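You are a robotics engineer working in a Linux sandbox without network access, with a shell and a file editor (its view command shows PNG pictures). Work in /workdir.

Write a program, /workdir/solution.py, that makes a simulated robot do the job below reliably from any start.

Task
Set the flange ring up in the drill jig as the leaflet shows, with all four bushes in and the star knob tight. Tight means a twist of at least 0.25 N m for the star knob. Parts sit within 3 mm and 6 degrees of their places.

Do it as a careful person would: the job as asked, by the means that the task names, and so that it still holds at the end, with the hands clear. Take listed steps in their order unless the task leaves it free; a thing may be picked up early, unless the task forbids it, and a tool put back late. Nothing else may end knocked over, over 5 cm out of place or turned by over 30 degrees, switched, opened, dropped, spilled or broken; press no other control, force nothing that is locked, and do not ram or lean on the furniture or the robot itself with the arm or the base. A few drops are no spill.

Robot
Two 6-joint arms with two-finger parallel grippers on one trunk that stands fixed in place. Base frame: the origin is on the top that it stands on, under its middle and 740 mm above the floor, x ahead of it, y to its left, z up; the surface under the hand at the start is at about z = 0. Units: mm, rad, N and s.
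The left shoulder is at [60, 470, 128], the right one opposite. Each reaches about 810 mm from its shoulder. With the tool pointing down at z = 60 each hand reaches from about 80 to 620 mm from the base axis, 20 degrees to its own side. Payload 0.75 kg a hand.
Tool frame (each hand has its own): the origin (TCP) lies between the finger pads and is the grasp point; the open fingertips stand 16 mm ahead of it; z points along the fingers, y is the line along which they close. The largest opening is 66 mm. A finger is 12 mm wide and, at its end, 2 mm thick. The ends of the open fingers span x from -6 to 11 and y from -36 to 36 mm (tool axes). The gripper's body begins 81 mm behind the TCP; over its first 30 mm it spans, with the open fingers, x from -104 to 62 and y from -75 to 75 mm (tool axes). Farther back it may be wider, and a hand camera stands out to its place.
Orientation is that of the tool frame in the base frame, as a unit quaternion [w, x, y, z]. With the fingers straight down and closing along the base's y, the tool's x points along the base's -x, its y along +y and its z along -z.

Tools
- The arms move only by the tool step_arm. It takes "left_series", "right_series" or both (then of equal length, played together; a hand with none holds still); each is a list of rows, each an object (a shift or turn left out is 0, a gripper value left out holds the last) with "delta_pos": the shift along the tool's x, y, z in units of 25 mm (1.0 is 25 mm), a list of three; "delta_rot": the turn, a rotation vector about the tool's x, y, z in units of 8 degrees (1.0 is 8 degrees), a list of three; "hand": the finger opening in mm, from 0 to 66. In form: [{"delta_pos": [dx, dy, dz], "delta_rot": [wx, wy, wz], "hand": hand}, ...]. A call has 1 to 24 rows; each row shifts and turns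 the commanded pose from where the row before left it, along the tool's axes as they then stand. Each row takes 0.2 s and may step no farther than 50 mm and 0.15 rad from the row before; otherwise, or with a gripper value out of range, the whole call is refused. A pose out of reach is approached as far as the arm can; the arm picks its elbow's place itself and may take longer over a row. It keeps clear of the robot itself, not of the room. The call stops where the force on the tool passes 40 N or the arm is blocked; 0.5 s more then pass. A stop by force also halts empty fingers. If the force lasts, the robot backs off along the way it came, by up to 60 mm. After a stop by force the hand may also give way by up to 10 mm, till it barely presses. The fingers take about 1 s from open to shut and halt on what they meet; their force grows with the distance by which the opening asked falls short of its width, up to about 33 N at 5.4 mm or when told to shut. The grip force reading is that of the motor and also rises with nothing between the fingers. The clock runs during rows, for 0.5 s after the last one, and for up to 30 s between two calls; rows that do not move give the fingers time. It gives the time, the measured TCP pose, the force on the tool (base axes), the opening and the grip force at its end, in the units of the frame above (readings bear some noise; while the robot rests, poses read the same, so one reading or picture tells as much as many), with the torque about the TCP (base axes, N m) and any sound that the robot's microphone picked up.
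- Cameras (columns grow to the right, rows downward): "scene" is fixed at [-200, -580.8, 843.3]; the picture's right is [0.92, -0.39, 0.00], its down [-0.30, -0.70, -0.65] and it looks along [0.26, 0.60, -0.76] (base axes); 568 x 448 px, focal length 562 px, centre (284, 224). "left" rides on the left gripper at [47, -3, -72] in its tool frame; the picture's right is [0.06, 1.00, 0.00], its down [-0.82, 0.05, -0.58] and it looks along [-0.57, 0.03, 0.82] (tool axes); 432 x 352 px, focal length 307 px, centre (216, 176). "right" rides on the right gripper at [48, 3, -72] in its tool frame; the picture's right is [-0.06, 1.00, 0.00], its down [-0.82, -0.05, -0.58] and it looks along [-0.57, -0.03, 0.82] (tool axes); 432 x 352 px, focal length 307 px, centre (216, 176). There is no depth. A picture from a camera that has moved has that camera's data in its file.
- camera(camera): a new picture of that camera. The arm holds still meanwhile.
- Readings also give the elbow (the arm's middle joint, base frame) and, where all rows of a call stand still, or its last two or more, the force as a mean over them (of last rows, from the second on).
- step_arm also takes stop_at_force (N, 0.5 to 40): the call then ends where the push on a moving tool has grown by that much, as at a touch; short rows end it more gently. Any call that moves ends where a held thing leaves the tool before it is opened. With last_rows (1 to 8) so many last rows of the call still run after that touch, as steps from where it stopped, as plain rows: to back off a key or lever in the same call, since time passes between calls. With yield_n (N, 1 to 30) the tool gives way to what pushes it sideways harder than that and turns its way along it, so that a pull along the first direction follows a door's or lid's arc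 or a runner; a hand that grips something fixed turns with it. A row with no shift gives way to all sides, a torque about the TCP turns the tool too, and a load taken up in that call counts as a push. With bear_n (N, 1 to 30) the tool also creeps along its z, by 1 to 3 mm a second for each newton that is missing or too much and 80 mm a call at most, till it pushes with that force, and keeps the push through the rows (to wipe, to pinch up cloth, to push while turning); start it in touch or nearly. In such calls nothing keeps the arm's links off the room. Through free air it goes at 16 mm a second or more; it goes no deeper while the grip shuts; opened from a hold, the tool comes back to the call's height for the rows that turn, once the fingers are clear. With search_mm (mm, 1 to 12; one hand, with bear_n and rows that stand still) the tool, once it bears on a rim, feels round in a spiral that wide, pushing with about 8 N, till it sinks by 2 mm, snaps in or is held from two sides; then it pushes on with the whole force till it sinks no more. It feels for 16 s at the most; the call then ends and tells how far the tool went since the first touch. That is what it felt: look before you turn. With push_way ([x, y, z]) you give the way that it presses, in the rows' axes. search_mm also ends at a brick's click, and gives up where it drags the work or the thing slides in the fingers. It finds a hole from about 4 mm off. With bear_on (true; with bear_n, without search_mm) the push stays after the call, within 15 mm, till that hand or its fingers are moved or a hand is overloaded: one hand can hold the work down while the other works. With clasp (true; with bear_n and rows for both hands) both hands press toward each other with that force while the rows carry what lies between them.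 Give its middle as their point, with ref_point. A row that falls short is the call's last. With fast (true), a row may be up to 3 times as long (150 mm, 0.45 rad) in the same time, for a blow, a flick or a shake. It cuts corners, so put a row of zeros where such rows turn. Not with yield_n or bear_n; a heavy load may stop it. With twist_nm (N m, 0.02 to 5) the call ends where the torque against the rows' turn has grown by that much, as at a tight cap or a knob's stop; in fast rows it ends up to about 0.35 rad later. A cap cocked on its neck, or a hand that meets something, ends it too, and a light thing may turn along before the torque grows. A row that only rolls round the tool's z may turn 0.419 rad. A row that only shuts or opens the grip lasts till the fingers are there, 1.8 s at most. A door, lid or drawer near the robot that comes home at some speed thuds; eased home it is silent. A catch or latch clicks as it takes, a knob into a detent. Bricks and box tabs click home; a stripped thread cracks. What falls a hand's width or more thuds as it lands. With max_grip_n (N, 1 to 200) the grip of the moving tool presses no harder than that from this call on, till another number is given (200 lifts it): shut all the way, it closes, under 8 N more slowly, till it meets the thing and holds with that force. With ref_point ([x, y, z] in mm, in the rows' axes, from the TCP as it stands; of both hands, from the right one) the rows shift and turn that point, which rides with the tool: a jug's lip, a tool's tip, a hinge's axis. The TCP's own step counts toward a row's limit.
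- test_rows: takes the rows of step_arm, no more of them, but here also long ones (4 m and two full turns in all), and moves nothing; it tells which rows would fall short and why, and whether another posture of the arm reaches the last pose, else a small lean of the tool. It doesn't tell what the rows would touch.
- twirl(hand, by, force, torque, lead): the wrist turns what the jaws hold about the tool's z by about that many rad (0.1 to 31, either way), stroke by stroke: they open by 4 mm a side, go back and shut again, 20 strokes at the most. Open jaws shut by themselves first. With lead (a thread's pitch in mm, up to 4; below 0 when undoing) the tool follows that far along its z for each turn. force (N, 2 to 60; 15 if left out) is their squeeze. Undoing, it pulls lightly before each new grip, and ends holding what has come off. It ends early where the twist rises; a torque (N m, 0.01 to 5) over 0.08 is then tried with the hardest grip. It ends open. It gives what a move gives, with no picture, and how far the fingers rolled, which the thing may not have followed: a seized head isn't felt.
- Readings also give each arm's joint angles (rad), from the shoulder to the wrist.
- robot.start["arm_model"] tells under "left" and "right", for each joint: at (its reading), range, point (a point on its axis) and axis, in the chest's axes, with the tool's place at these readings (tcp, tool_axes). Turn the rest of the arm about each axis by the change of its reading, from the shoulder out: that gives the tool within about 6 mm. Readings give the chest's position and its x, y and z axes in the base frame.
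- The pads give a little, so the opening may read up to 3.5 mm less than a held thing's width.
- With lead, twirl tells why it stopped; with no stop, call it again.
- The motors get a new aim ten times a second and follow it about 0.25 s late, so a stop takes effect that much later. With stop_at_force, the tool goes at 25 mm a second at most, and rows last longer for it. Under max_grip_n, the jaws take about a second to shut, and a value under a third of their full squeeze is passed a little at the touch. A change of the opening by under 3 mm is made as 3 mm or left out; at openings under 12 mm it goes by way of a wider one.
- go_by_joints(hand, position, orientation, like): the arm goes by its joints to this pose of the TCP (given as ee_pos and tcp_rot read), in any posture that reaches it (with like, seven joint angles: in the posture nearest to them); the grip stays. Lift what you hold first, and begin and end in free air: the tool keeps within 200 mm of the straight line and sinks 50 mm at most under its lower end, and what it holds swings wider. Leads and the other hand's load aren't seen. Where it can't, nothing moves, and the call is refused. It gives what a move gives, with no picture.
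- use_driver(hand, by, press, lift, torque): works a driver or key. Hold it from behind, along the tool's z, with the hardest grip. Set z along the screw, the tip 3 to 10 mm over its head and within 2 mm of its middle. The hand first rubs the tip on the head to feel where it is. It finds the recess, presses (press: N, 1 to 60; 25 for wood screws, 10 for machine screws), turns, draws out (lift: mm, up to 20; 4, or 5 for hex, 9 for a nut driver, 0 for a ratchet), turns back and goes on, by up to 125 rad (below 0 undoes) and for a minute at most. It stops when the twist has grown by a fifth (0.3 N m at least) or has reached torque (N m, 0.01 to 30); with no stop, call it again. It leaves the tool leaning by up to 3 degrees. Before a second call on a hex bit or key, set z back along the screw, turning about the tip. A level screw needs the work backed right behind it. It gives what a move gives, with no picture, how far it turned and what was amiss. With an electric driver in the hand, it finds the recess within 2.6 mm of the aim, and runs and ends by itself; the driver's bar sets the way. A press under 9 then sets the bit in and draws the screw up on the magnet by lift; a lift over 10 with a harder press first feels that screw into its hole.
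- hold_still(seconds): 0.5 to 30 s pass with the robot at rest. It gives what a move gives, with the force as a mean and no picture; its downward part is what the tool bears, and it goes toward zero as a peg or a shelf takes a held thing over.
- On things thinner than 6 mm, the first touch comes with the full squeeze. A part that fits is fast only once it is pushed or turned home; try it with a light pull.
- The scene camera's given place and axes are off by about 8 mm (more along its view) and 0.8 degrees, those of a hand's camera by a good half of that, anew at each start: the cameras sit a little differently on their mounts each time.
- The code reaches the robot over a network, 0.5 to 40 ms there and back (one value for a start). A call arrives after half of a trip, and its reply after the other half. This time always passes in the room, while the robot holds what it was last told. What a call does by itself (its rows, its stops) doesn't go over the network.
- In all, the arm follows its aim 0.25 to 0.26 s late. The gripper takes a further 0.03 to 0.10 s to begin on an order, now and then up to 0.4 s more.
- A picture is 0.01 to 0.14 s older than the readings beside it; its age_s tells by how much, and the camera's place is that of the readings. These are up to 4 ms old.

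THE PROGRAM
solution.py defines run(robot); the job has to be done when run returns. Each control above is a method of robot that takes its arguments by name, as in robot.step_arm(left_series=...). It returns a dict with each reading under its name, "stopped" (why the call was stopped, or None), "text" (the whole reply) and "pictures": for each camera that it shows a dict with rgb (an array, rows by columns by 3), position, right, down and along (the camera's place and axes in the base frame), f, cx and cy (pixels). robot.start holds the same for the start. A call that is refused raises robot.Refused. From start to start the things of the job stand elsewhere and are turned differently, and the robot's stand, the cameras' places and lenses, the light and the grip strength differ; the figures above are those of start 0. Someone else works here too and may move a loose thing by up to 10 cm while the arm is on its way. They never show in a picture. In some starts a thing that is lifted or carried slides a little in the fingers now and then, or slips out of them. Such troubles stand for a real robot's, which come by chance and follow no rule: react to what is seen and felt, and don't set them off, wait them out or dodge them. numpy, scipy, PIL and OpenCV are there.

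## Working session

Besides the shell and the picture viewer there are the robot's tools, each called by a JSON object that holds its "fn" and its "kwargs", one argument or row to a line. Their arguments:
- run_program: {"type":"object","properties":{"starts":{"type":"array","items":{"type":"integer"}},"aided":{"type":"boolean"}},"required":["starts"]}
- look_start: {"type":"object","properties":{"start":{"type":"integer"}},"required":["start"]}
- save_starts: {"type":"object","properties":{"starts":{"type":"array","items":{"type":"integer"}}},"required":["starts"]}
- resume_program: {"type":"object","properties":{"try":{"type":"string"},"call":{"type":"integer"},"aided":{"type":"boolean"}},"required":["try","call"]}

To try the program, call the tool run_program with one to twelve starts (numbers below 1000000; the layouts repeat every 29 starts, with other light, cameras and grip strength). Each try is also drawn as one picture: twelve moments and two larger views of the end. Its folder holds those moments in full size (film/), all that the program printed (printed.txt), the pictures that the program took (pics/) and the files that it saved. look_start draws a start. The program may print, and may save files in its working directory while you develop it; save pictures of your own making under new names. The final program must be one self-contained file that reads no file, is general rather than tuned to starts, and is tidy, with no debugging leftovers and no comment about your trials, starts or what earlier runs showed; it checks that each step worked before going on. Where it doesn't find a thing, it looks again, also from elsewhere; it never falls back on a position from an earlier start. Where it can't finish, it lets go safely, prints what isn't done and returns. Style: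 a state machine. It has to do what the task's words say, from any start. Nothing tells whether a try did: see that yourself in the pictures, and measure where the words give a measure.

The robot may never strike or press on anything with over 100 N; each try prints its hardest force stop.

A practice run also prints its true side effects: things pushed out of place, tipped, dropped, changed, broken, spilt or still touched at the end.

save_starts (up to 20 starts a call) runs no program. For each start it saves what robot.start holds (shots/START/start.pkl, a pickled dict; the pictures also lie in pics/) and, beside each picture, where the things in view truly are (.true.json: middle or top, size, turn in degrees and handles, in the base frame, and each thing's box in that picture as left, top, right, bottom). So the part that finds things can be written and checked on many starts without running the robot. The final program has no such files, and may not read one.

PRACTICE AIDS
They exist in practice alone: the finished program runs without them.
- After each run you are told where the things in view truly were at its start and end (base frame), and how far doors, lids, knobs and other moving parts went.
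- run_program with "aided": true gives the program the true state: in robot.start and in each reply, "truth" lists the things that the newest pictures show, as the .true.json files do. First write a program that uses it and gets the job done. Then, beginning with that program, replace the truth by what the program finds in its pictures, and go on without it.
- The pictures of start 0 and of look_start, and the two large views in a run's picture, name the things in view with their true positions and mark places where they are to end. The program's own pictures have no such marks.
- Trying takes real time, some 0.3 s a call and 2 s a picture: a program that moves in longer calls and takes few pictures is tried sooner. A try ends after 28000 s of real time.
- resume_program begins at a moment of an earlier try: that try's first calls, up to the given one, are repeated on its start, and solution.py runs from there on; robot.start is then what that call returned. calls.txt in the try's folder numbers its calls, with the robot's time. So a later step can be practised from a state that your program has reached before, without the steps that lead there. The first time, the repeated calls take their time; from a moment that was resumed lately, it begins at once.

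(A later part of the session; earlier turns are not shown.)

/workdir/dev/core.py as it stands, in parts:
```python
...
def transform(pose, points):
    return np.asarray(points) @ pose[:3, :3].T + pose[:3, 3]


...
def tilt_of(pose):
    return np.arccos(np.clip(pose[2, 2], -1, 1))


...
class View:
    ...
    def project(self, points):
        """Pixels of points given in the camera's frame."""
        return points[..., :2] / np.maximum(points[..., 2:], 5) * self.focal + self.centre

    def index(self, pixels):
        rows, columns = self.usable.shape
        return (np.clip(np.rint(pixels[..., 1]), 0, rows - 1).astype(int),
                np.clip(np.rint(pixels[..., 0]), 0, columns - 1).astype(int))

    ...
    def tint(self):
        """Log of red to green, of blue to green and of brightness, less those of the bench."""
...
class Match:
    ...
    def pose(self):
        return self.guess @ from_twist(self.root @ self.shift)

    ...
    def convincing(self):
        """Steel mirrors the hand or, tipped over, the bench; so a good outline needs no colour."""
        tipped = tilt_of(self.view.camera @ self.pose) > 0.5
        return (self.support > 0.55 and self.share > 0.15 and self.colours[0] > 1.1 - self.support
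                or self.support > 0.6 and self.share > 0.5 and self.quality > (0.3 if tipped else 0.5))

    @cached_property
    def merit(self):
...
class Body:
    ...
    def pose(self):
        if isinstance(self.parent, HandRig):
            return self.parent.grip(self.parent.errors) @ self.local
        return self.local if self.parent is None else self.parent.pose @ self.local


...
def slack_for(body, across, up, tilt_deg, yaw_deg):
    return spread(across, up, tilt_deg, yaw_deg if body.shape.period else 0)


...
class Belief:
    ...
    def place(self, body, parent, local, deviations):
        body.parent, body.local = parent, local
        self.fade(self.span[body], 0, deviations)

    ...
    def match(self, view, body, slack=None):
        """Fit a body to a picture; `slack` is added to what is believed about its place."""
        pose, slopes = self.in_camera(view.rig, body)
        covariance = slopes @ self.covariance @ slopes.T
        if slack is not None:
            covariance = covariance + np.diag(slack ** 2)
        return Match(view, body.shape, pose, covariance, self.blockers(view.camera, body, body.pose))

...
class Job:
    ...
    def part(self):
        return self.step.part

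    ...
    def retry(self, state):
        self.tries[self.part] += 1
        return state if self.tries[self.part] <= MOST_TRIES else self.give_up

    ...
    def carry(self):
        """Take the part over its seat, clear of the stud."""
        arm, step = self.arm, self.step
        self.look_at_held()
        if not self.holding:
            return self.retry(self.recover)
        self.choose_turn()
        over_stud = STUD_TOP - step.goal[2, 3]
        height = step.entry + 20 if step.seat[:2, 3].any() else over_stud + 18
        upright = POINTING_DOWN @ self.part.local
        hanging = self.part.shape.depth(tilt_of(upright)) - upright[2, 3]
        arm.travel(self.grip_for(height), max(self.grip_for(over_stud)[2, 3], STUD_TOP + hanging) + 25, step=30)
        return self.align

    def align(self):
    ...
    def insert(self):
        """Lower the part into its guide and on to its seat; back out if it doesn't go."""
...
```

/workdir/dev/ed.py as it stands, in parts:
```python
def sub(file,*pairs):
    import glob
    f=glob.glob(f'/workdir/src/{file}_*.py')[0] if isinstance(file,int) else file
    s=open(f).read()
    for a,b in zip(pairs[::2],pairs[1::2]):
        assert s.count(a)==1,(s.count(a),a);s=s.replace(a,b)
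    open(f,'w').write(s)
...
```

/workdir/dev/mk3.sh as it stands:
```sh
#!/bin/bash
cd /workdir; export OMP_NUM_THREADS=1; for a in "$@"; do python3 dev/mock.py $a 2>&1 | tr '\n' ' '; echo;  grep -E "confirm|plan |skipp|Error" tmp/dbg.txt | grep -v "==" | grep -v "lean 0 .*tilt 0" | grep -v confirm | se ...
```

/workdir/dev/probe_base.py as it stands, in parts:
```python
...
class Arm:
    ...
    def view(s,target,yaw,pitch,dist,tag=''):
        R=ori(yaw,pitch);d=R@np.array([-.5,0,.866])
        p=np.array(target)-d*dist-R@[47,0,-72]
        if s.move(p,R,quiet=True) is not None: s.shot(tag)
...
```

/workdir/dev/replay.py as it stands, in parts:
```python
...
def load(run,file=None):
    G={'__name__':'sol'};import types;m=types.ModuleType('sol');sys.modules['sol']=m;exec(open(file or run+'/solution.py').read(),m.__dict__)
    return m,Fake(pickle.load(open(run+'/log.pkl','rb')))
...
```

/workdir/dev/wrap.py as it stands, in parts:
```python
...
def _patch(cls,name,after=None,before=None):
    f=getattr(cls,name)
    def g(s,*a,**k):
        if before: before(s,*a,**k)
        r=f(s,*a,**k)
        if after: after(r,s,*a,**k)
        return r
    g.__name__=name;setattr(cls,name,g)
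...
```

```bash
cd /workdir && cat src/3_belief.py
```

```text
# ---------------------------------------------------------------- arm geometry

UPPER_ARM, UPPER_ARM_LEAN = np.hypot(300, 59.55), np.arctan2(59.55, 300)
FOREARM, HAND_LENGTH = 300.0, 199.7
LONGEST_REACH = UPPER_ARM + FOREARM - 8
FINGERTIPS = make_pose((2.8, 0, 17))           # the grip frame, in the tool frame
POINTING_DOWN = make_pose(rotation=np.diag([-1.0, 1, -1]))


def tool_pose(shoulder, joints):
    waist = rot_z(joints[0])
    elbow = shoulder + waist @ rot_y(joints[1] + UPPER_ARM_LEAN)[:, 2] * UPPER_ARM
    forearm = waist @ rot_y(joints[1] + joints[2] - np.pi / 2)
    hand = forearm @ rot_x(joints[3]) @ rot_y(joints[4]) @ rot_x(joints[5])
    return make_pose(elbow + forearm[:, 0] * FOREARM + hand[:, 0] * HAND_LENGTH, hand @ rot_y(np.pi / 2))


def joint_angles(shoulder, tool):
    """Joints for a tool pose; one that is too far off is drawn in at the same height."""
    wrist = tool[:3, 3] - tool[:3, 2] * HAND_LENGTH - shoulder
    out = min(np.hypot(*wrist[:2]), np.sqrt(max(LONGEST_REACH ** 2 - wrist[2] ** 2, 1)))
    span = np.clip(np.hypot(out, wrist[2]), 50, LONGEST_REACH)
    waist = np.arctan2(wrist[1], wrist[0])
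    lift = np.arctan2(out, wrist[2]) - np.arccos((UPPER_ARM ** 2 + span ** 2 - FOREARM ** 2) / (2 * UPPER_ARM * span))
    bend = np.arccos((span ** 2 - UPPER_ARM ** 2 - FOREARM ** 2) / (2 * UPPER_ARM * FOREARM))
    hand = (rot_z(waist) @ rot_y(lift + bend - np.pi / 2)).T @ tool[:3, :3] @ rot_y(-np.pi / 2)
    return np.array([waist, lift - UPPER_ARM_LEAN, bend + UPPER_ARM_LEAN, np.arctan2(hand[1, 0], -hand[2, 0]),
                     np.arccos(np.clip(hand[0, 0], -1, 1)), np.arctan2(hand[0, 1], hand[0, 2])])


def read_tool(reply, side):
    w, x, y, z = reply[side + "_tcp_rot"]
    return make_pose(reply[side + "_ee_pos"], Rotation.from_quat([x, y, z, w]).as_matrix())


# ---------------------------------------------------------------- what is known

CAMERA_DOUBT = np.diag(spread(0.8, 0.8, 0.5, 0.5) ** 2)      # between pictures from different sides


class HandRig:
    """An arm with its camera, and the errors that lie between its readings and the truth."""

    MOUNT, JOINTS, FOOT, SAG, LOCAL = slice(0, 6), slice(6, 12), slice(12, 18), slice(18, 20), slice(20, 26)
    prior = np.r_[spread(4, 5, 0.35, 0.35), np.array([1.3, 0.8, 0.8, 3.5, 1.5, 2.5]) * DEG,
                  spread(3, 3, 0.5, 0.1), 0.4 * DEG, 0.6 * DEG, spread(0.5, 0.5, 0.12, 0.12)]

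    def __init__(self, side, start):
        self.name = side
        self.errors = np.zeros(len(self.prior))
        self.bench_tint = None
        self.shoulder = np.add(start["arm_model"][side]["point"][1], np.round(start["chest position"]))
        tool = read_tool(start, side)
        self.joints = joint_angles(self.shoulder, tool)
        self.stated_mount = inverse(tool) @ stated_camera_pose(start["pictures"][side])

    def correct(self, change):
        self.errors = self.errors + change

    def grip(self, errors, joints=None):
        """True pose of the fingertips for the joints' readings."""
        joints = self.joints if joints is None else joints
        forearm_out = np.sin(joints[1] + joints[2])
        true = joints + errors[self.JOINTS]
        true[1:3] += errors[self.SAG] * (2 * np.sin(joints[1] + UPPER_ARM_LEAN) + forearm_out - 1.5, forearm_out)
        foot = make_pose(self.shoulder) @ from_twist(errors[self.FOOT])
        return foot @ tool_pose(np.zeros(3), true) @ FINGERTIPS @ from_twist(errors[self.LOCAL])

    def mount(self, errors):
        """True pose of the camera in the grip frame."""
        return inverse(FINGERTIPS) @ self.stated_mount @ from_twist(errors[self.MOUNT])

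    def camera(self, errors):
        return self.grip(errors) @ self.mount(errors)

    def joints_for(self, grip):
        """The readings at which the fingertips truly have this pose."""
        tool = grip @ inverse(FINGERTIPS)
        for _ in range(4):
            joints = joint_angles(self.shoulder, tool)
            tool = grip @ inverse(self.grip(self.errors, joints)) @ tool_pose(self.shoulder, joints)
        return joint_angles(self.shoulder, tool)


class Body:
    """A thing in the room. Its pose is given in its parent: a body, a hand, or None for the bench."""

    prior = np.zeros(6)

    def __init__(self, name, shape):
        self.name, self.shape = name, shape
        self.parent = self.local = None
        self.score = 0.0      # of the fit by which it was found on the bench

    def correct(self, change):
        if self.local is not None:
            self.local = self.local @ from_twist(change)

    @property
    def known(self):
        return self.local is not None and (not isinstance(self.parent, Body) or self.parent.known)

    @property
    def pose(self):
        if isinstance(self.parent, HandRig):
            return self.parent.grip(self.parent.errors) @ self.local
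        return self.local if self.parent is None else self.parent.pose @ self.local


def distance_to(bodies, points, widest=np.inf):
    gaps = [body.shape.distance(transform(inverse(body.pose), points), widest) for body in bodies]
    return np.min(gaps, axis=0, initial=np.inf)


def slack_for(body, across, up, tilt_deg, yaw_deg):
    return spread(across, up, tilt_deg, yaw_deg if body.shape.period else 0)


def best_first(matches):
    return sorted(matches, key=lambda match: -match.merit)


def pose_slopes(function, errors):
    """A pose that depends on the errors, and its twist for a change of each of them."""
    pose = function(errors)
    changes = inverse(pose) @ np.array([function(errors + step) for step in np.eye(len(errors)) * 1e-6]) / 1e-6
    return pose, changes[:, [0, 1, 2, 2, 0, 1], [3, 3, 3, 1, 2, 0]].T


class Belief:
    """Kalman filter over the rigs' errors and the bodies' poses."""

    def __init__(self, rigs, bodies):
        self.bodies = bodies
        members = [*rigs, *bodies]
        ends = np.cumsum([len(member.prior) for member in members])
        self.span = {member: slice(end - len(member.prior), end) for member, end in zip(members, ends)}
        self.covariance = np.diag(np.concatenate([member.prior for member in members]) ** 2)

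    def fade(self, span, keep, deviations):
        self.covariance[span] *= keep
        self.covariance[:, span] *= keep
        self.covariance[span, span] += np.diag(deviations ** 2)

    def place(self, body, parent, local, deviations):
        body.parent, body.local = parent, local
        self.fade(self.span[body], 0, deviations)

    def loosen(self, body, deviations):
        self.fade(self.span[body], 1, deviations)

    def move_arm(self, rig, joints):
        """Take new readings; the error that is peculiar to a posture fades with the way gone."""
        way = np.abs(joints - rig.joints) @ (400, 400, 400, 200, 200, 30)
        keep = np.exp(-way / 200)
        rig.joints = joints
        rig.errors[rig.LOCAL] *= keep
        end = self.span[rig].stop
        self.fade(slice(end - 6, end), keep, rig.prior[rig.LOCAL] * np.sqrt(1 - keep ** 2))

    def in_camera(self, rig, body):
        """The body's pose in the camera's frame, and its twist for a change of the state."""
        slopes = np.zeros((6, len(self.covariance)))
        pose, link = np.eye(4), body
        while isinstance(link, Body):
            if link in self.span:
                slopes[:, self.span[link]] = adjoint(inverse(pose))
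            pose, link = link.local @ pose, link.parent
        if link is not None and link is not rig:
            pose = link.grip(link.errors) @ pose
        camera, camera_slopes = pose_slopes(rig.mount if link is rig else rig.camera, rig.errors)
        pose = inverse(camera) @ pose
        slopes[:, self.span[rig]] = -adjoint(inverse(pose)) @ camera_slopes
        return pose, slopes

    def others(self, body):
        return [other for other in self.bodies if other.known and other is not body]

    def blockers(self, camera, body, pose):
        """The shapes that may hide a body at this pose, with their poses in the camera's frame."""
        return [(other.shape, inverse(camera) @ other.pose) for other in self.others(body)
                if np.linalg.norm((other.pose - pose)[:2, 3]) < 200]

    def match(self, view, body, slack=None):
        """Fit a body to a picture; `slack` is added to what is believed about its place."""
        pose, slopes = self.in_camera(view.rig, body)
        covariance = slopes @ self.covariance @ slopes.T
        if slack is not None:
            covariance = covariance + np.diag(slack ** 2)
        return Match(view, body.shape, pose, covariance, self.blockers(view.camera, body, body.pose))

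    def absorb(self, body, match):
        """Correct everything by one fit."""
        rig, total = match.view.rig, np.zeros(len(self.covariance))
        for _ in range(3):
            pose, slopes = self.in_camera(rig, body)
            linked = self.covariance @ slopes.T
            gain = linked @ np.linalg.inv(np.eye(6) + match.information @ slopes @ linked)
            miss = to_twist(inverse(pose) @ match.pose) + slopes @ total
            change = gain @ (match.information @ miss + match.pull) - total
            total += change
            for member, span in self.span.items():
                member.correct(change[span])
        self.covariance -= gain @ match.information @ linked.T
        self.covariance = (self.covariance + self.covariance.T) / 2
        match.view.camera = rig.camera(rig.errors)

    def track(self, view, body, *slacks):
        """Correct by a body that shows where it is believed to be, or has shifted; a second slack takes more proof."""
        match, needed = self.match(view, body), None
        for slack, proof in zip(slacks, (0.04, 0.12)):
            shifted = self.match(view, body, slack)
            if shifted.convincing and shifted.quality > match.quality * match.convincing + proof:
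                match, needed = shifted, slack
        if needed is not None:
            self.loosen(body, needed)
        if match.convincing:
            self.absorb(body, match)
        return match.convincing

    def detect(self, view, body):
        """Seek a body anywhere on the bench in this picture; tell whether it was found.

        Of two places for one body, and of two bodies in one place, the better fit is kept."""
        shape, before = body.shape, (body.parent, body.local, self.covariance.copy())
        deviations = slack_for(body, 4, 0.05, 0.05, 8)
        turns = {2 * np.pi: (0, np.pi), 2 * np.pi / 5: (0, 24 * DEG, 48 * DEG)}.get(shape.period, (0,))
        middle = make_pose(shape.patches[0][1].mean(0) * (1, 1, 0))
        fits, to_beat = [], body.score * body.known
        for pose, turn in itertools.product(candidates(view, shape), turns):
            self.place(body, None, pose @ middle @ level_pose(yaw=turn) @ inverse(middle), deviations)
            guess, slopes = self.in_camera(view.rig, body)
            doubt = np.sqrt(np.diag(slopes @ self.covariance @ slopes.T))
            doubt[[0, 1, 5]] = deviations[[0, 1, 5]] + np.r_[doubt[2], doubt[2], 0] * 0.5
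            match = Match(view, shape, guess, np.diag(doubt ** 2), self.blockers(view.camera, body, pose))
            colours = view.colour_scores(shape, match.pose[None], unseen=0.3)
            score = match.support + colours.mean()
            if match.support > 0.7 and match.share > 0.55 and colours.min() > 0.35 and score > to_beat:
                fits.append((score, body.local, match))
        if not fits:
            body.parent, body.local, self.covariance = before
            return False
        body.score, pose, match = max(fits, key=lambda fit: fit[0])
        self.place(body, None, pose, slack_for(body, 60, 0.05, 0.05, 30))
        self.absorb(body, match)
        core = transform(body.pose, shape.core)
        for other in self.others(body):
            if other.parent is None and other.score and distance_to([other], core).min() < -3:
                min(body, other, key=lambda each: each.score).local = None
        return body.known

    def room_for(self, body, pose):
        """How far a body's inner points would stay from other bodies, the bench and the robot."""
        core = transform(pose, body.shape.core)
        return min(distance_to(self.others(body), core[:12]).min(), core[:, 2].min() + 2,
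                   room_clearance(core.mean(0, keepdims=True)) + 2)

    def sightings(self, view, body):
        """Fits, however tilted and on whatever they rest, to the patches of a picture that may be a body."""
        shape, eye, to_camera = body.shape, view.camera[:3, 3], inverse(view.camera)
        covariance = np.diag(slack_for(body, 2 + shape.radius / 4, 2 + shape.radius / 4, 9, 12) ** 2)
        for ray in view.blobs(shape.material, shape.radius):
            points = eye + ray * (np.arange(eye[2], 0, -2)[:, None] - eye[2]) / ray[2]
            free = np.minimum(distance_to(self.others(body), points), points[:, 2])
            posts = distance_to(self.others(body), points[:np.argmax(free <= 2) + 2], PEG_RADIUS)
            if room_clearance(points) < 1 or shape.radius < PEG_RADIUS and posts.min() < 2:
                continue
            middle = points[np.argmax(free < shape.height / 2)]
            blockers = self.blockers(view.camera, body, make_pose(middle))
            guesses = [to_camera @ make_pose(middle, attitude) @ level_pose(z=-shape.height / 3)
                       for tilt in shape.tilts for attitude in shape.attitudes(tilt)]
            rough = best_first(Match(view, shape, guess, covariance, [], reaches=(2,)) for guess in guesses)
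            yield best_first(Match(view, shape, match.pose, covariance / 4, blockers) for match in rough[:5])[0]

    def resting_poses(self, body, middle):
        """For each way in which a body may rest with its middle about there, its poses."""
        shape, others = body.shape, self.others(body)
        columns = [np.linspace(point, point * (1, 1, 0), 200) for point in middle + ring_points(6, 3, 6)]
        floors = {round(max(column[distance_to(others, column) < 0.5, 2], default=0) / 2) * 2 for column in columns}
        for floor, tilt in itertools.product(floors, shape.tilts):
            yield [make_pose((*middle[:2] - attitude[:2, 2] * shape.height / 2, floor + shape.depth(tilt)), attitude)
                   for attitude in shape.attitudes(tilt)]
        holes = [other.pose @ hole for other in others for hole in other.shape.holes]
        yield from ([hole] for hole in holes if np.linalg.norm(hole[:2, 3] - middle[:2]) < 12)

    def fit_to_views(self, views, body, guesses, deviations):
        """The best fit to all pictures near one of the guesses: its merit, pose and length of edges in sight."""
        def fit(view, pose, covariance, **options):
            return Match(view, body.shape, inverse(view.camera) @ pose, covariance + CAMERA_DOUBT,
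                         self.blockers(view.camera, body, pose), **options)

        def prior(pose):
            turned = adjoint(make_pose(rotation=pose[:3, :3].T)) * deviations
            return turned @ turned.T + np.diag(slack_for(body, 0, 0, 0, 8) ** 2)

        fits = []
        for pose in sorted(guesses, key=lambda pose: -fit(views[0], pose, prior(pose), reaches=(2,)).merit)[:3]:
            covariance = prior(pose)
            for view in views:
                match = fit(view, pose, covariance)
                pose = view.camera @ match.pose
                covariance = np.linalg.inv(np.linalg.inv(covariance + CAMERA_DOUBT) + match.information)
            matches = [fit(view, pose, 0, reaches=(4, 2)) for view in views]
            shares = np.array([match.share for match in matches])
            fits.append((shares @ [match.merit for match in matches] / max(shares.sum(), 1.5), pose,
                         sum(match.weights.sum() for match in matches)))
        return max(fits, key=lambda fit: fit[0])

    def settle(self, views, body, guess):
        """Work out from close pictures how a sighted body lies; tell whether it is there at all."""
        fits = []
        for order, across in ((views, 4), (views[::-1], 1.5)):
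            merit, *unsupported = self.fit_to_views(order, body, [guess], spread(5, 5, 10, 10))
            fits.append((0.85 * merit, *unsupported))
            fits += [self.fit_to_views(order, body, poses, spread(across, 0.5, 0.7, 12))
                     for poses in self.resting_poses(body, transform(guess, (0, 0, body.shape.height / 2)))]
            guess = max(fits, key=lambda fit: fit[0])[1]
        enough = 0.35 if body.shape.radius < PEG_RADIUS else 0.28
        fits = [fit for fit in fits if fit[0] > enough and self.room_for(body, fit[1]) > -1]
        if fits:
            pose = max(fits, key=lambda fit: fit[0] * fit[2] ** 0.4)[1]
            self.place(body, None, pose, slack_for(body, 1.5, 1.5, 0.7, 3))
        return body.known
```

```bash
cd /workdir && cat src/4_arm.py; sed -n 1,40p src/1_geometry.py; cat dev/mk.sh dev/ed.py
```

```text
# ---------------------------------------------------------------- moving

OPEN = 66.0
UNFIT = 100.0                 # the awkwardness of a hand pose that won't do
FIRM_PUSH = 7.0
TRAVEL_HEIGHT = STUD_TOP + 40
WRIST_HEIGHT = HAND_LENGTH + FINGERTIPS[2, 3]
# The trunk, which leans back, its foot, and the arms' pedestals: from x, to x, y to either side, radius, top.
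ROBOT_BODY = [(-400, 0, 0, 30, 1000), (0, 0, 0, 45, 90),
              (60, 60, 470, 62, 170), (60, 60, 470, 117, 60), (-100, 60, 470, 55, 90)]


class Stopped(Exception):
    """A move ended before its last row."""


def hand_pose(x, y, z, yaw):
    return level_pose(x, y, z, yaw) @ POINTING_DOWN


@cache
def hand_points(gap):
    """Points on the fingers, rail, camera, bracket and wrist, in the grip frame."""
    def sheet(x_range, y_range, height, spacing):
        xs, ys = (np.linspace(low, high, int((high - low) / spacing) + 2) for low, high in (x_range, y_range))
        return [(x, side * y, -height) for x in xs for y in ys for side in (-1, 1)]

    points = []
    for height in (0, 5, 11, 18, 26, 34, 43, 54, 68):
        x_range = (-4.8 - 0.43 * height, 4.8 + 0.21 * height if height < 50 else 35)
        points += sheet(x_range, (gap / 2 + 0.06 * height, gap / 2 + min(2.7 + 0.5 * height, 30)), height, 9)
    points += sheet((-32, 24), (0, 78), 86, 12) + sheet((34, 60), (0, 12), 84, 12)
    points += sheet((-112, -62), (8, 24), 108, 17) + sheet((-128, -110), (8, 24), 135, 25)
    for height in (120, 150, 185, 220, 250):
        points += sheet((-38, 35), (12, 35), height, 40)
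    return np.array(points)


def room_clearance(points):
    """How far points stay from the robot's own trunk and pedestals."""
    x, y, z = points.T
    return min(np.maximum(np.hypot(x - np.clip(x, back, front), abs(y) - aside) - radius, z - top).min()
               for back, front, aside, radius, top in ROBOT_BODY)


def tool_slopes(joints):
    """How the tool's pose changes with each joint."""
    moved = np.array([tool_pose(np.zeros(3), joints + nudge) for nudge in np.eye(6) * 1e-5])
    return (moved - tool_pose(np.zeros(3), joints)) / 1e-5


def eased(count):
    """Shares of a way that is gone in so many rows, starting and ending gently."""
    return (1 - np.cos(np.arange(1, count + 1) * np.pi / count)) / 2


def straight(start, end, step):
    """Poses along a straight way, at most `step` apart."""
    twist = to_twist(inverse(start) @ end)
    count = np.ceil(np.pi / 2 * max(np.linalg.norm(twist[:3]) / step, np.linalg.norm(twist[3:]) / 0.13, 1))
    return [start @ from_twist(share * twist) for share in eased(int(count))]


def as_row(twist):
    return {"delta_pos": (twist[:3] / 25).tolist(), "delta_rot": (twist[3:] / (8 * DEG)).tolist()}


class Arm:
    """Takes the fingertips to true poses, leading each soft joint by its sag and friction."""

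    LEVERS = np.array([450, 450, 400, 200, 200, 60])      # rough travel of the fingertips per radian
    STIFFNESS = np.array([43, 265, 227, 10.4, 37, 10.4]) * 1000
    HAND_MOMENT = np.array([0, 0, 115, 0])                # the hand's weight times its lever from the wrist

    def __init__(self, robot, rig, belief):
        self.robot, self.rig, self.belief, self.side = robot, rig, belief, rig.name
        self.reply = robot.start
        self.limits = np.delete(robot.start["arm_model"][self.side]["range"], 2, axis=0) + (0.03, -0.03)
        self.aim = read_tool(robot.start, self.side)      # the commanded tool pose
        self.aim_is_sure = False
        self.load = np.zeros(4)                           # a carried weight's moment in the tool frame, and itself
        self.more_sag = np.zeros(6)
        self.shunned = []                                 # hand poses at which something went wrong

    @property
    def grip(self):
        return self.rig.grip(self.rig.errors)

    @property
    def gap(self):
        return self.reply[self.side + "_finger_gap"]

    @property
    def push(self):
        """Force with which the hand presses down."""
        return self.reply[self.side + "_wrist_force"][2] + self.load[3]

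    @property
    def twist(self):
        """Torque against a clockwise turn, in N m."""
        return self.reply[self.side + "_torque"][2]

    # ------------------------------------------------------------ planning

    def outward(self, x, y):
        """Heading of the line that leads from the shoulder to a place."""
        return np.arctan2(y - self.rig.shoulder[1], x - self.rig.shoulder[0])

    def roll_for(self, grip):
        return wrap(yaw_of(grip) - self.outward(*grip[:2, 3]))

    def awkwardness(self, grip, gap, obstacles):
        """A cost for putting the hand there, among shapes with their poses."""
        wrist = transform(grip, (0, 0, -WRIST_HEIGHT))
        tilt = tilt_of(grip @ POINTING_DOWN)
        if (tilt > 1 or abs(self.roll_for(grip)) > 2.75 or np.linalg.norm(wrist - self.rig.shoulder) > LONGEST_REACH
                or np.hypot(*np.linspace(self.rig.shoulder, wrist, 20)[:, :2].T).min() < 70):
            return UNFIT
        joints = self.rig.joints_for(grip)
        bend = joints[2] - UPPER_ARM_LEAN
        if not 0.34 < bend < 2.8 or abs(joints[3]) > 1.6 or not 0.35 < joints[4] < 2.1 or abs(joints[5]) > 2.85:
            return UNFIT
        points = transform(grip, hand_points(gap))
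        doubt = -0.04 * hand_points(gap)[:, 2]
        sight = transform(grip, np.linspace((15, 0, -30), (50, 0, -95), 8))
        gaps, blind = [room_clearance(points), (points[:, 2] - doubt).min()], 0
        for shape, pose in obstacles:
            if np.linalg.norm((pose - grip)[:2, 3]) < shape.radius + 90 + 200 * tilt:
                gaps.append((shape.distance(transform(inverse(pose), points)) - doubt).min())
                blind += max(18 - shape.distance(transform(inverse(pose), sight)).min(), 0)
        if min(gaps) < 0:
            return UNFIT
        tried = sum(abs(transform(pose, hand_points(gap)) - points).max() < 40 for pose in self.shunned)
        return (12 * np.exp(-np.array(gaps) / 4).sum() + 0.4 * blind + max(beyond_strip(points).max(), 0) + 6 * tried
                + abs(joints[5]) + abs(joints[3]) + 30 * max(0.75 - bend, 0) + 14 * tilt)

    def arc(self, start, end, step):
        """Poses on a way round the front of the trunk."""
        ends = np.array([(np.hypot(*pose[:2, 3]), np.arctan2(pose[1, 3], pose[0, 3]), pose[2, 3], self.roll_for(pose))
                         for pose in (start, end)])
        room = min(15, *(room_clearance(transform(pose, hand_points(OPEN))) for pose in (start, end))) - 2
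        out, around, up, roll = ends[1] - ends[0]
        length = np.linalg.norm([out, around * ends[:, 0].mean(), up])
        poses = []
        for share in eased(int(np.ceil(np.pi / 2 * max(length / step, abs(roll) / 0.14, 1)))):
            radius, bearing, z, roll = ends[0] + share * (ends[1] - ends[0])
            place = radius * np.array([np.cos(bearing), np.sin(bearing)])
            away = min(place, place - self.rig.shoulder[:2], key=np.linalg.norm)
            for x, y in place + np.outer(np.arange(0, 120, 3), away / np.linalg.norm(away)):
                pose = hand_pose(x, y, z, roll + self.outward(x, y))
                if room_clearance(transform(pose, hand_points(OPEN))) >= room:
                    break
            poses.append(pose)
        return poses

    def route(self, goal, height, step=45):
        """Poses up to the height, across with the hand pointing down, and down to the goal."""
        start, end = (raised(pose, max(height - pose[2, 3], 0)) for pose in (self.grip, goal))
        first, last = (hand_pose(*pose[:3, 3], yaw_of(pose)) for pose in (start, end))
        return (straight(self.grip, start, 30) + straight(start, first, 30) + self.arc(first, last, step)
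                + straight(last, end, 30) + straight(end, goal, 25))

    def softness(self, joints):
        """How far each joint sags, and how far friction keeps it behind its command."""
        strain = 0.75 * np.sin(joints[1] + UPPER_ARM_LEAN) + 0.5 * np.sin(joints[1] + joints[2])
        torques = tool_slopes(joints)[:, 2] @ (self.HAND_MOMENT + self.load)
        sag = np.array([0, 0.5 + 25.5 * strain, 4.3, 0, 0, 0]) / 1000 - torques / self.STIFFNESS
        return sag + self.more_sag, np.array([4, 8.3 + 13.1 * strain, 7.5, 3.5, 4.5, 4]) / 1000

    def aim_at(self, joints):
        return tool_pose(self.rig.shoulder, np.clip(joints, *self.limits.T))

    def aims_for(self, grips):
        """The commands that lead through these poses, and which way each joint is led at the end."""
        before, aims = self.rig.joints, []
        sag, friction = self.softness(before)
        ways = np.clip((joint_angles(self.rig.shoulder, self.aim) + sag - before) / friction, -1, 1)
        for grip in grips:
            joints = self.rig.joints_for(grip)
            ways = np.clip(ways + (joints - before) * self.LEVERS / 0.2, -1, 1)
            sag, friction = self.softness(joints)
            aims.append(self.aim_at(joints - sag + ways * friction))
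            before = joints
        return aims, ways

    def can_reach(self, goals, opening):
        """Ask the robot whether it would let the hand travel to the first pose, go on to the others and rise again."""
        grips = self.route(goals[0], TRAVEL_HEIGHT)
        aims, _ = self.aims_for(grips[::-(len(grips) // 20 + 1)][::-1] + goals[1:] + [raised(goals[-1], 60)])
        rows = [as_row(to_twist(inverse(before) @ aim)) | {"hand": float(opening)}
                for before, aim in zip([self.aim, *aims], aims)]
        return "fall short" not in self.robot.test_rows(**{self.side + "_series": rows})["text"]

    # ------------------------------------------------------------ acting

    def take_reply(self, reply):
        self.reply = reply
        self.belief.move_arm(self.rig, joint_angles(self.rig.shoulder, read_tool(reply, self.side)))

    def pressing_aim(self, force=(0, 0, 0)):
        """The command under which the fingertips, where they are, press with this force."""
        joints = self.rig.joints
        sag, friction = self.softness(joints)
        torques = tool_slopes(joints)[:, :3] @ FINGERTIPS[:, 3] @ force
        lead = torques / self.STIFFNESS + friction * np.clip(torques / 300, -1, 1)
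        return self.aim_at(joints - sag + lead)

    def regain_aim(self):
        """Rows count from the commanded pose, and only an absolute move tells what that is."""
        x, y, z, w = Rotation.from_matrix(self.aim[:3, :3]).as_quat()
        self.take_reply(self.robot.go_by_joints(
            hand=self.side, position=self.aim[:3, 3].tolist(), orientation=[w, x, y, z],
            like=list(self.reply[self.side + "_joint angles"])))
        self.aim_is_sure = True

    def play(self, aims, opening=None, **options):
        """Command these tool poses one after the other."""
        rows, start = [], self.aim
        for aim in aims:
            twist = to_twist(inverse(start) @ aim)
            pieces = int(max(np.linalg.norm(twist[:3]) / 49, np.linalg.norm(twist[3:]) / 0.147)) + 1
            for left in range(pieces, 0, -1):
                twist = to_twist(inverse(start) @ aim) / left
                start = start @ from_twist(twist)
                rows.append((as_row(twist), start))
        if opening is not None:
            rows[max(len(rows) - 6, 0)][0]["hand"] = float(opening)
        for first in range(0, len(rows), 24):
            series, poses = zip(*rows[first:first + 24])
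            self.take_reply(self.robot.step_arm(**{self.side + "_series": list(series)}, **options))
            self.aim = poses[-1]
            if self.reply["stopped"] or "out of reach" in self.reply["text"]:
                self.aim, self.aim_is_sure = self.pressing_aim(), False
                raise Stopped(self.reply["stopped"] or "a pose was out of reach")

    def follow(self, grips, opening=None, free=True):
        """Go through these poses; in free air, learn from where the joints end."""
        before = self.rig.joints
        aims, ways = self.aims_for(grips)
        wanted = self.rig.joints_for(grips[-1])
        self.play(aims + aims[-1:], opening)
        if free:
            led = (abs(ways) > 0.9) & (abs(wanted - before) * self.LEVERS > 0.4)
            self.more_sag += 0.4 * led * np.clip(self.rig.joints - wanted, -0.015, 0.015)

    def slide_to(self, grip, step=15, **options):
        self.follow(straight(self.grip, grip, step), **options)

    def lower(self, goal, step):
        """Go down to a pose, pressing on a little if need be; tell how far the hand stays above it."""
        for further in (0, 3, 6):
            self.slide_to(raised(goal, -further), step, free=False)
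            short = self.grip[2, 3] - goal[2, 3]
            if short < 2 or self.push > FIRM_PUSH:
                break
        return short

    def coax(self, goal):
        """Lean to all sides in turn under a light push, to free a part that has caught; then go on down."""
        self.play([self.pressing_aim(force) for force in [*ring_points(2.5, -6), *ring_points(2, -8), (0, 0, -8)]])
        return self.lower(raised(self.grip, goal[2, 3] - self.grip[2, 3]), 4)

    def trim(self, goal, tolerance):
        """Take out a small sideways miss with the wrist, which moves more finely than the arm."""
        for _ in range(2):
            grip = self.grip
            miss = goal[:2, 3] - grip[:2, 3]
            if np.linalg.norm(miss) < tolerance:
                return
            wrist = make_pose(transform(grip, (0, 0, -WRIST_HEIGHT)))
            swing = np.cross(grip[:3, 2], np.r_[miss, -miss @ grip[:2, 2] / grip[2, 2]]) / WRIST_HEIGHT
            self.slide_to(wrist @ from_twist(np.r_[0, 0, 0, swing]) @ inverse(wrist) @ grip)

    def travel(self, goal, height, opening=None, step=45):
        if not self.aim_is_sure:
            self.slide_to(raised(self.grip, max(height - self.grip[2, 3], 0)), free=False)
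            with suppress(self.robot.Refused):
                self.regain_aim()
        self.follow(self.route(goal, height, step), opening)

    def roll(self, angle, **options):
        """Turn the last joint alone, clockwise."""
        self.play([self.aim @ level_pose(yaw=angle / 2), self.aim @ level_pose(yaw=angle)], **options)

    def unload(self):
        """Stop bearing a weight and stop pressing, so that the hand stays put when it opens."""
        self.load = np.zeros(4)
        self.play([self.pressing_aim()])

    def set_fingers(self, opening, **options):
        self.play([self.aim] * 3, opening, **options)

    def look(self):
        picture = self.robot.camera(camera=self.side)["pictures"][self.side]
        view = View(picture, self.rig, self.gap)
        view.mask_fingers(inverse(self.rig.mount(self.rig.errors)))
        return view


"""Set the flange ring up in the drill jig, in the order of the leaflet.

Three rest buttons, centring boss, flange ring, bush plate, four drill bushes,
thrust collar and star knob go on one after the other, then the knob is
tightened. Outline models of the parts are fitted to the pictures; one Kalman
filter turns these fits into the places of the parts and into the errors of the
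arms' readings. The job itself is the state machine in class Job.

Units: mm, rad, N. Poses are 4 x 4 matrices.
"""
import itertools
from collections import Counter
from contextlib import suppress
from dataclasses import dataclass
from functools import cache, cached_property

import cv2
import numpy as np
from scipy.ndimage import gaussian_filter1d
from scipy.spatial.transform import Rotation

DEG = np.pi / 180


# ---------------------------------------------------------------- poses

def rot_x(angle):
    c, s = np.cos(angle), np.sin(angle)
    return np.array([[1, 0, 0], [0, c, -s], [0, s, c]])


def rot_y(angle):
    c, s = np.cos(angle), np.sin(angle)
    return np.array([[c, 0, s], [0, 1, 0], [-s, 0, c]])


def rot_z(angle):
    c, s = np.cos(angle), np.sin(angle)
    return np.array([[c, -s, 0], [s, c, 0], [0, 0, 1]])

#!/bin/bash
# builds dev/core.py (final form) and solution.py (with logging when $1 is given)
cd /workdir; cat src/[0-9]_*.py > dev/core.py
if [ -n "$1" ]; then cat dev/core.py dev/wrap.py dev/snap.py > solution.py; [ -f "$1" ] && cat "$1" >> solution.py; fi; true
def sub(file,*pairs):
    import glob
    f=glob.glob(f'/workdir/src/{file}_*.py')[0] if isinstance(file,int) else file
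    s=open(f).read()
    for a,b in zip(pairs[::2],pairs[1::2]):
        assert s.count(a)==1,(s.count(a),a);s=s.replace(a,b)
    open(f,'w').write(s)
def func(file,name,new):
    """replace a whole def (top-level or method)"""
    import glob,re
    f=glob.glob(f'/workdir/src/{file}_*.py')[0];L=open(f).read().split('\n')
    i,=[n for n,l in enumerate(L) if re.match(rf'\s*def {name}\(',l)];ind=len(L[i])-len(L[i].lstrip());j=i+1
    while j<len(L) and (not L[j].strip() or len(L[j])-len(L[j].lstrip())>ind): j+=1
    while not L[j-1].strip(): j-=1
    L[i:j+(not new)]=new.strip('\n').split('\n') if new else [];open(f,'w').write('\n'.join(L))
```

```bash
cd /workdir && cat dev/replay.py dev/replay2.py; cat dev/wrap.py; cat dev/snap.py; cat dev/ut.py; ls runs/035_start50013 | head; cat dev/p_drop.py
```

```text
# replays a logged run offline: python3 replay.py runs/NNN_startS [solution file]
import sys,pickle,os
class End(BaseException): pass
class Fake:
    class Refused(Exception): pass
    def __init__(s,L): s.L=L;s.i=0;s.start=L[0][2]
    def __getattr__(s,n):
        def g(**k):
            s.i+=1
            if s.i>=len(s.L) or s.L[s.i][0]!=n: raise End(f'diverged at {s.i}')
            if isinstance(s.L[s.i][2],str): raise s.Refused(s.L[s.i][2])
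            return s.L[s.i][2]
        return g
def load(run,file=None):
    G={'__name__':'sol'};import types;m=types.ModuleType('sol');sys.modules['sol']=m;exec(open(file or run+'/solution.py').read(),m.__dict__)
    return m,Fake(pickle.load(open(run+'/log.pkl','rb')))
if __name__=='__main__':
    m,r=load(*sys.argv[1:]);os.chdir('/workdir/tmp');m.run(r)
# tolerant replay, only to exercise code paths: python3 dev/replay2.py runs/NNN_startS [max calls]
import sys,os;sys.path.insert(0,'/workdir/dev')
import replay
class F(replay.Fake):
    def __getattr__(s,n):
        def g(**k):
            if n=='test_rows': return {'text':'ok'}
            j=s.i+1
            ok=lambda e:(e[0]=='camera')==(n=='camera') and e[0]!='test_rows' and not isinstance(e[2],str) and (n!='camera' or k['camera'] in e[2]['pictures'])
            while j<len(s.L) and not ok(s.L[j]): j+=1
            if j>=min(len(s.L),int(sys.argv[2])): raise replay.End('end')
            if n=='camera' or not any(e[0]=='camera' for e in s.L[s.i+1:j]): s.i=j
            else: j=max(i for i in range(s.i+1) if ok(s.L[i]))
            return s.L[j][2]
        return g
m,r=replay.load(sys.argv[1],'/workdir/solution.py');r=F(r.L);os.chdir('/workdir/tmp');m.run(r)

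# ======================= development wrapper (not part of the final program)
import pickle as _pickle, traceback as _tb, time as _time
np.set_printoptions(precision=2,suppress=True,linewidth=220)
_LOG=[];_TXT=[]
def dbg(*a):
    _TXT.append(f'[{len(_LOG)-1}] '+' '.join(f'{x:.2f}' if isinstance(x,(float,np.floating)) else str(x) for x in a))
class _Rec:
    def __init__(s,r): s._r=r;s.start=r.start;s.Refused=r.Refused;_LOG.append(('start',{},r.start))
    def __getattr__(s,n):
        f=getattr(s._r,n)
        def g(**k):
            try: r=f(**k)
            except s.Refused as e:
                _LOG.append((n,k,'REFUSED '+str(e)));dbg('REFUSED',n,e);raise
            _LOG.append((n,k,r))
            if n not in('camera','test_rows'):
                extra=[l for l in r['text'].split('\n') if not l.startswith(('left_','right_','time_s','chest','left joints','right joints'))]
                if r.get('stopped') and 'torque grew' not in r['stopped'] or n not in('step_arm','go_by_joints') or not r.get('stopped') and len(' '.join(extra))>70: dbg('   TEXT',n,r.get('stopped'),' '.join(extra)[:400])
            return r
        return g
_run=run
def run(robot):
    t0=_time.time()
    try: globals().get('probe',_run)(_Rec(robot))
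    except BaseException: dbg(_tb.format_exc());print(_tb.format_exc()[-150:])
    finally:
        print('calls',len(_LOG),'pics',sum(e[0]=='camera' for e in _LOG),'real',round(_time.time()-t0))
        _pickle.dump(_LOG,open('log.pkl','wb'));open('dbg.txt','w').write('\n'.join(_TXT)+'\n')
def _patch(cls,name,after=None,before=None):
    f=getattr(cls,name)
    def g(s,*a,**k):
        if before: before(s,*a,**k)
        r=f(s,*a,**k)
        if after: after(r,s,*a,**k)
        return r
    g.__name__=name;setattr(cls,name,g)
_STATES='survey search approach pick carry align insert release tighten verify recover seek_fallen withdraw give_up put_down open_hand inspect plan'.split()
for _n in _STATES:
    if hasattr(Job,_n): _patch(Job,_n,before=lambda s,*a,n=_n,**k:dbg('==',n,'|',s.part.name,s.arm and s.arm.side,'t',s.arm and s.arm.reply['time_s'],'tries',s.tries[s.part]))
_patch(Job,'retry',before=lambda s,st:dbg('RETRY',s.part.name,st.__name__))
def _fl(r,s,grips,*a,**k):
    g=grips[-1];dbg('  mv',g[:3,3].round(0),'miss',(s.grip-g)[:3,3].round(1),(to_twist(s.grip@inverse(g))[3:]/DEG).round(1),'F',s.reply[s.side+'_wrist_force'],'gap',s.gap)
_patch(Arm,'follow',after=_fl)
_patch(Arm,'set_fingers',after=lambda r,s,o,**k:dbg('  fingers',o,s.gap,s.reply[s.side+'_gripper_force']))
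def _mt(m,s,view,body,slack=None):
    tw=to_twist(inverse(m.guess)@m.pose)
    if m.share>.1: dbg('    m' if slack is None else '    M',body.name,m.convincing,'s',m.support,'q',m.quality,'sh',m.share,'c',m.colours[0],tw[:3].round(1),(tw[3:]/DEG).round(1))
_patch(Belief,'match',after=_mt)
_patch(Belief,'detect',after=lambda r,s,v,b:r and dbg('found',b.name,b.pose[:2,3].round(0),round(yaw_of(b.pose)/DEG)))
def _pl(r,s):
    if s.hold is not None and s.part.known: dbg('  plan',s.arm.side,r.__name__,'lean',round(np.arctan2(s.hold[2,0],-s.hold[2,2])/DEG),'roll',round(s.arm.roll_for(s.part.pose@s.hold)/DEG),round(s.arm.roll_for(s.step.goal@level_pose(yaw=s.turn)@s.hold)/DEG),'tilt',round(tilt_of(s.part.pose)/DEG),'' if s.step.carrier else 'NOTE detour','anyhow'*int(s.step.grasp.play>4))
_patch(Job,'plan',after=_pl)
_patch(Arm,'can_reach',after=lambda r,s,g,*a:r or dbg('  unreachable',g[-1][:3,3].round(0),_LOG[-1][2]['text'][20:130]))
_patch(Arm,'coax',before=lambda s,g:dbg('NOTE coax',round(s.grip[2,3]-g[2,3],1)),after=lambda r,s,g:dbg('NOTE coaxed',r))
_patch(Arm,'roll',after=lambda r,s,a,**k:dbg('  roll',a,s.twist))
_patch(Job,'confirm',after=lambda r,s,b,p:dbg('NOTE confirm',r,b.name,p[:3,3].round(0),round(tilt_of(p)/DEG),*((b.pose[:3,3].round(0),round(tilt_of(b.pose)/DEG)) if r else ())))

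# records the pictures of each search and confirm, with the truth
_SN=[];_on=[None]
def _sn_look(view,s):
    if _on[0]:
        _SN.append(dict(kind=_on[0],i=len(_LOG)-1,name=s.lost.name if s.lost else s.part.name,camera=view.camera,usable=view.usable,tint=view.rig.bench_tint,group=_on[1:],
            bodies={b.name:b.pose for b in s.belief.bodies if b.known}))
        _pickle.dump([dict(d,usable=np.packbits(d['usable'])) for d in _SN],open('snap.pkl','wb'))
_patch(Job,'look',after=_sn_look)
def _sn_wrap(name):
    f=getattr(Job,name)
    def g(s,*a):
        old=list(_on);_on[:]=[name,len(_LOG),*a[1:]]
        try: return f(s,*a)
        finally: _on[:]=old
    g.__name__=name;setattr(Job,name,g)
_sn_wrap('search');_sn_wrap('confirm')
# tints on the tops of seated bushes in all pictures of runs
import sys,pickle,types;sys.path.insert(0,'/workdir/dev')
import replay,os,numpy as np
run=sys.argv[1];m,r=replay.load(run);out=[]
def rec(match,s,view,body,slack=None):
    if slack is None and match.share>.5:
        pts=m.transform(match.pose,body.shape.patches[0][1]);idx=view.index(view.project(pts));u=view.usable[idx]>0
        if u.any(): out.append((r.i,view.rig.name,body.name,match.support,match.quality,match.colours[0],np.median(view.tint[idx][u],0),view.rig.bench_tint))
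m._patch(m.Belief,'match',after=rec);d=f'/workdir/tmp/{os.path.basename(run)}';os.makedirs(d,exist_ok=True);os.chdir(d)
m._pickle=types.SimpleNamespace(dump=lambda *a:0);m.run(r)
pickle.dump(out,open('tints.pkl','wb'))
calls.txt
dbg.txt
film
film.png
log.pkl
pics
printed.txt
snap.pkl
solution.py
import os as _os
_n=int(_os.getcwd().split('start')[-1]) if 'start' in _os.getcwd() else int(_os.environ.get('START',0))
if _n>=1000 and _n%2:
    _rng=np.random.default_rng(_n);_when={};_cnt=[None]
    def _arm_drop(s):
        if s.part not in _when:
            _when[s.part]=_rng.choice([0,1,2],p=[.15,.6,.25] if _n<3000 else [.7,.3,0]) if _rng.random()<(.45 if s.part.shape.radius<10 else .3)*(1+(_n>=2000)) else None
            _cnt[:]=[_when[s.part],s]
    _patch(Job,'pick',before=_arm_drop)
    _follow=Arm.follow
    def _f(s,grips,*a,**k):
        if _cnt[0] is not None and _cnt[1].holding:
            _cnt[0]-=1
            if _cnt[0]<0:
                _cnt[0]=None;n=int((_rng.uniform(.15,1) if _n<3000 else _rng.uniform(.6,1) if len(grips)<9 else _rng.uniform(.1,.35))*len(grips))+1;aims,_=s.aims_for(grips[:n]);
                if n>2: s.play(aims[:-2])
                s.play(aims[-2:],min(s.gap+14,66));s.play([s.aim]*3);dbg('DROP',_cnt[1].part.name,s.grip[:3,3].round(0))
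                s.slide_to(raised(s.grip,max(0,min(30,100-s.grip[2,3]))));s.set_fingers(0);raise Stopped('dropped')
        return _follow(s,grips,*a,**k)
    Arm.follow=_f
    _give=Job.give_up
    def give_up(s):
        if s.part.shape.radius<20 and not s.holding:
            dbg('NOTE skipped',s.part.name);print('skipped',s.part.name)
            s.steps=[t for t in s.steps if t.part is not s.part];return s.choose
        return _give(s)
    Job.give_up=give_up
if _n>=3000 and _n%2==0:
    def _shift(s):
        if s.part.name in('rest button 2','bush plate','drill bush 3') and not s.tries[s.part]:
            r=np.random.default_rng(_n+len(_LOG));s.jig.local=level_pose(*r.uniform(-40,40,2))@s.jig.local@level_pose(yaw=r.uniform(-.1,.1));dbg('NOTE jig belief shifted',s.jig.pose[:2,3])
    _patch(Job,'pick',before=_shift)
```

```bash
cd /workdir && cat > dev/sep.py <<'E'
# for each picture: fit of each part at its seat, whether it is there or not
import sys,pickle,types,copy;sys.path.insert(0,'/workdir/dev')
import replay,os,numpy as np
run=sys.argv[1];m,r=replay.load(run);out=[]
def rec(view,s):
    if not s.jig.known: return
    for k,step in enumerate(s.steps):
        if step.part.shape.radius>12 or not step.carrier.known: continue
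        if step.carrier is not s.jig and not s.steps[5].done: continue
        if step.carrier is s.jig and s.steps[3].done: continue
        if step is s.step and not step.done: continue
        b=step.part;old=(b.parent,b.local,s.belief.covariance.copy())
        s.belief.place(b,step.carrier,step.seat,m.slack_for(b,.5,.4,.4,15))
        mt=s.belief.match(view,b)
        b.parent,b.local,s.belief.covariance=old
        if mt.share>.15:
            pts=m.transform(mt.pose,b.shape.patches[0][1]);idx=view.index(view.project(pts))
            out.append((r.i,b.name,step.done,mt.share,mt.support,mt.quality,mt.colours[0],mt.convincing,np.median(view.tint[idx],0),mt.pose[2,3]))
m._patch(m.Job,'look',after=rec);d=f'/workdir/tmp/{os.path.basename(run)}';os.makedirs(d,exist_ok=True);os.chdir(d)
m._pickle=types.SimpleNamespace(dump=lambda *a:0);m.run(r)
pickle.dump(out,open('sep.pkl','wb'))
E
export OMP_NUM_THREADS=1; time (ls -d runs/035_* | xargs -P2 -n1 timeout 280 python3 dev/sep.py)
```

```text
The flange ring is set up and the star knob is tight.
calls 515 pics 116 real 62
The flange ring is set up and the star knob is tight.
calls 539 pics 121 real 62
The flange ring is set up and the star knob is tight.
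calls 508 pics 113 real 57
The flange ring is set up and the star knob is tight.
calls 549 pics 124 real 63
The flange ring is set up and the star knob is tight.
calls 552 pics 129 real 70
Not done: drill bush 2 in its place
calls 650 pics 149 real 178
real	4m59.399s
user	8m1.893s
sys	0m5.442s
```

```bash
cd /workdir && export OMP_NUM_THREADS=1; ls -d runs/031_* runs/030_*; cat > dev/sep2.py <<'E'
import pickle,glob,numpy as np
import matplotlib
E
python3 -c "import matplotlib" ; python3 - <<'E'
import pickle,glob,numpy as np
np.set_printoptions(precision=2,suppress=True,linewidth=200)
R=[(f,)+r for f in glob.glob('/workdir/tmp/*/sep.pkl') for r in pickle.load(open(f,'rb'))]
for nm in('drill bush','rest button'):
  for there in(True,False):
    A=np.array([r[4:9] for r in R if r[2].startswith(nm) and r[3]==there and r[4]>.5],float)
    print(nm,there,len(A),'conv',A[:,4].mean())
    for k,n in((1,'sup'),(2,'q'),(3,'col')): print('  ',n,np.percentile(A[:,k],[0,1,5,25,50,75,95,99,100]))
print('false pos')
for r in R:
    if not r[3] and (r[8] or r[5]>.6 and r[4]>.5): print(r[0][13:-8],r[1:3],np.array(r[4:8]),r[8],r[9],round(r[10]))
print('false neg')
for r in R:
    if r[3] and not r[8] and r[4]>.6: print(r[0][13:-8],r[1:3],np.array(r[4:8]),r[9],round(r[10]))
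E
```

```text
runs/030_start3061
runs/031_start26
runs/031_start27
runs/031_start28
runs/031_start30
runs/031_start3019
runs/031_start3029
runs/031_start3033
runs/031_start3037
runs/031_start3039
runs/031_start3041
runs/031_start3043
runs/031_start3061
drill bush True 384 conv 0.9713541666666666
   sup [0.73 0.76 0.8  0.87 0.93 0.97 1.   1.   1.  ]
   q [0.38 0.43 0.48 0.56 0.66 0.71 0.79 0.81 0.83]
   col [0.   0.   0.04 0.84 0.95 1.   1.   1.   1.  ]
drill bush False 70 conv 0.0
   sup [0.14 0.15 0.2  0.35 0.41 0.48 0.58 0.62 0.64]
   q [0.05 0.08 0.11 0.14 0.16 0.19 0.23 0.24 0.26]
   col [0.   0.   0.   0.   0.06 0.18 0.37 0.38 0.38]
rest button True 79 conv 1.0
   sup [0.62 0.65 0.73 0.83 0.97 1.   1.   1.   1.  ]
   q [0.4  0.44 0.47 0.61 0.67 0.72 0.79 0.84 0.85]
   col [0.   0.   0.   0.74 1.   1.   1.   1.   1.  ]
rest button False 70 conv 0.02857142857142857
   sup [0.   0.02 0.04 0.12 0.21 0.29 0.48 0.64 0.64]
   q [0.02 0.02 0.03 0.07 0.09 0.12 0.18 0.21 0.22]
   col [0.   0.   0.   0.17 0.32 0.45 0.6  0.69 0.73]
false pos
035_start40002 (24, 'rest button 3') [1.   0.64 0.21 0.67] True [ 0.29  0.05 -0.18] 356
035_start40002 (26, 'rest button 3') [1.   0.64 0.22 0.73] True [ 0.29  0.07 -0.16] 239
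035_start40002 (292, 'drill bush 4') [1.   0.61 0.21 0.12] False [1.11 0.04 0.16] 172
035_start40001 (251, 'drill bush 4') [0.4  0.81 0.29 0.45] True [ 1.67 -0.17 -0.85] 267
035_start40003 (280, 'drill bush 3') [0.89 0.64 0.24 0.  ] False [ 0.02 -0.    0.22] 165
false neg
035_start50013 (383, 'drill bush 2') [1.   0.89 0.48 0.02] [ 0.32 -0.1  -0.  ] 161
035_start50013 (385, 'drill bush 2') [0.92 0.83 0.45 0.04] [ 0.31 -0.1  -0.03] 142
035_start50013 (396, 'drill bush 2') [1.   0.86 0.47 0.03] [ 0.32 -0.09 -0.02] 142
035_start50013 (406, 'drill bush 2') [1.   0.84 0.49 0.01] [ 0.32 -0.1  -0.04] 139
035_start50013 (415, 'drill bush 2') [1.   0.84 0.48 0.01] [ 0.31 -0.1  -0.04] 138
035_start50013 (436, 'drill bush 2') [1.   0.86 0.49 0.01] [ 0.31 -0.1  -0.05] 136
035_start50013 (446, 'drill bush 2') [1.   0.83 0.5  0.01] [ 0.31 -0.1  -0.06] 135
035_start50013 (457, 'drill bush 2') [1.   0.84 0.5  0.  ] [ 0.31 -0.1  -0.06] 135
035_start50013 (466, 'drill bush 2') [0.94 0.84 0.5  0.  ] [ 0.31 -0.1  -0.08] 136
035_start50013 (501, 'drill bush 2') [0.92 0.82 0.38 0.  ] [ 0.3  -0.11 -0.25] 186
035_start50013 (504, 'drill bush 2') [0.92 0.85 0.4  0.11] [ 0.33 -0.08 -0.22] 189Traceback (most recent call last):
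  File "<string>", line 1, in <module>
    import matplotlib
ModuleNotFoundError: No module named 'matplotlib'
```

```bash
cd /workdir && export OMP_NUM_THREADS=1; python3 - <<'E'
import sys;sys.path.insert(0,'dev')
from ed import *
sub(2,'''        tipped = tilt_of(self.view.camera @ self.pose) > 0.5
        return (self.support > 0.55 and self.share > 0.15 and self.colours[0] > 1.1 - self.support
                or self.support > 0.6 and self.share > 0.5 and self.quality > (0.3 if tipped else 0.5))
''','''        tipped = tilt_of(self.view.camera @ self.pose) > 0.5
        good = 0.3 if tipped else np.clip(1.15 - self.support, 0.35, 0.5)
        return (self.support > 0.55 and self.share > 0.15 and self.colours[0] > 1.1 - self.support
                or self.support > 0.6 and self.share > 0.5 and self.quality > good)
''')
sub(5,'''STUD_TOP + hanging) + 25, step=30)
        return self.align
''','''STUD_TOP + hanging) + 25, step=30)
        return self.align if self.holding else self.retry(self.recover)
''')
E
dev/mk.sh dev/p_drop.py; dev/mk3.sh "14 1001" | head -1; python3 dev/replay2.py runs/018_start2009 400 | tail -3; ls start0/pics; ls tmp | grep -i leaf
```

```text
The flange ring is set up and the star knob is tight. calls 1023 pics 238 real 46 time 1638 
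replay.End: end

calls 128 pics 29 real 35
000_left.json
000_left.png
000_right.json
000_right.png
000_scene.json
000_scene.png
```

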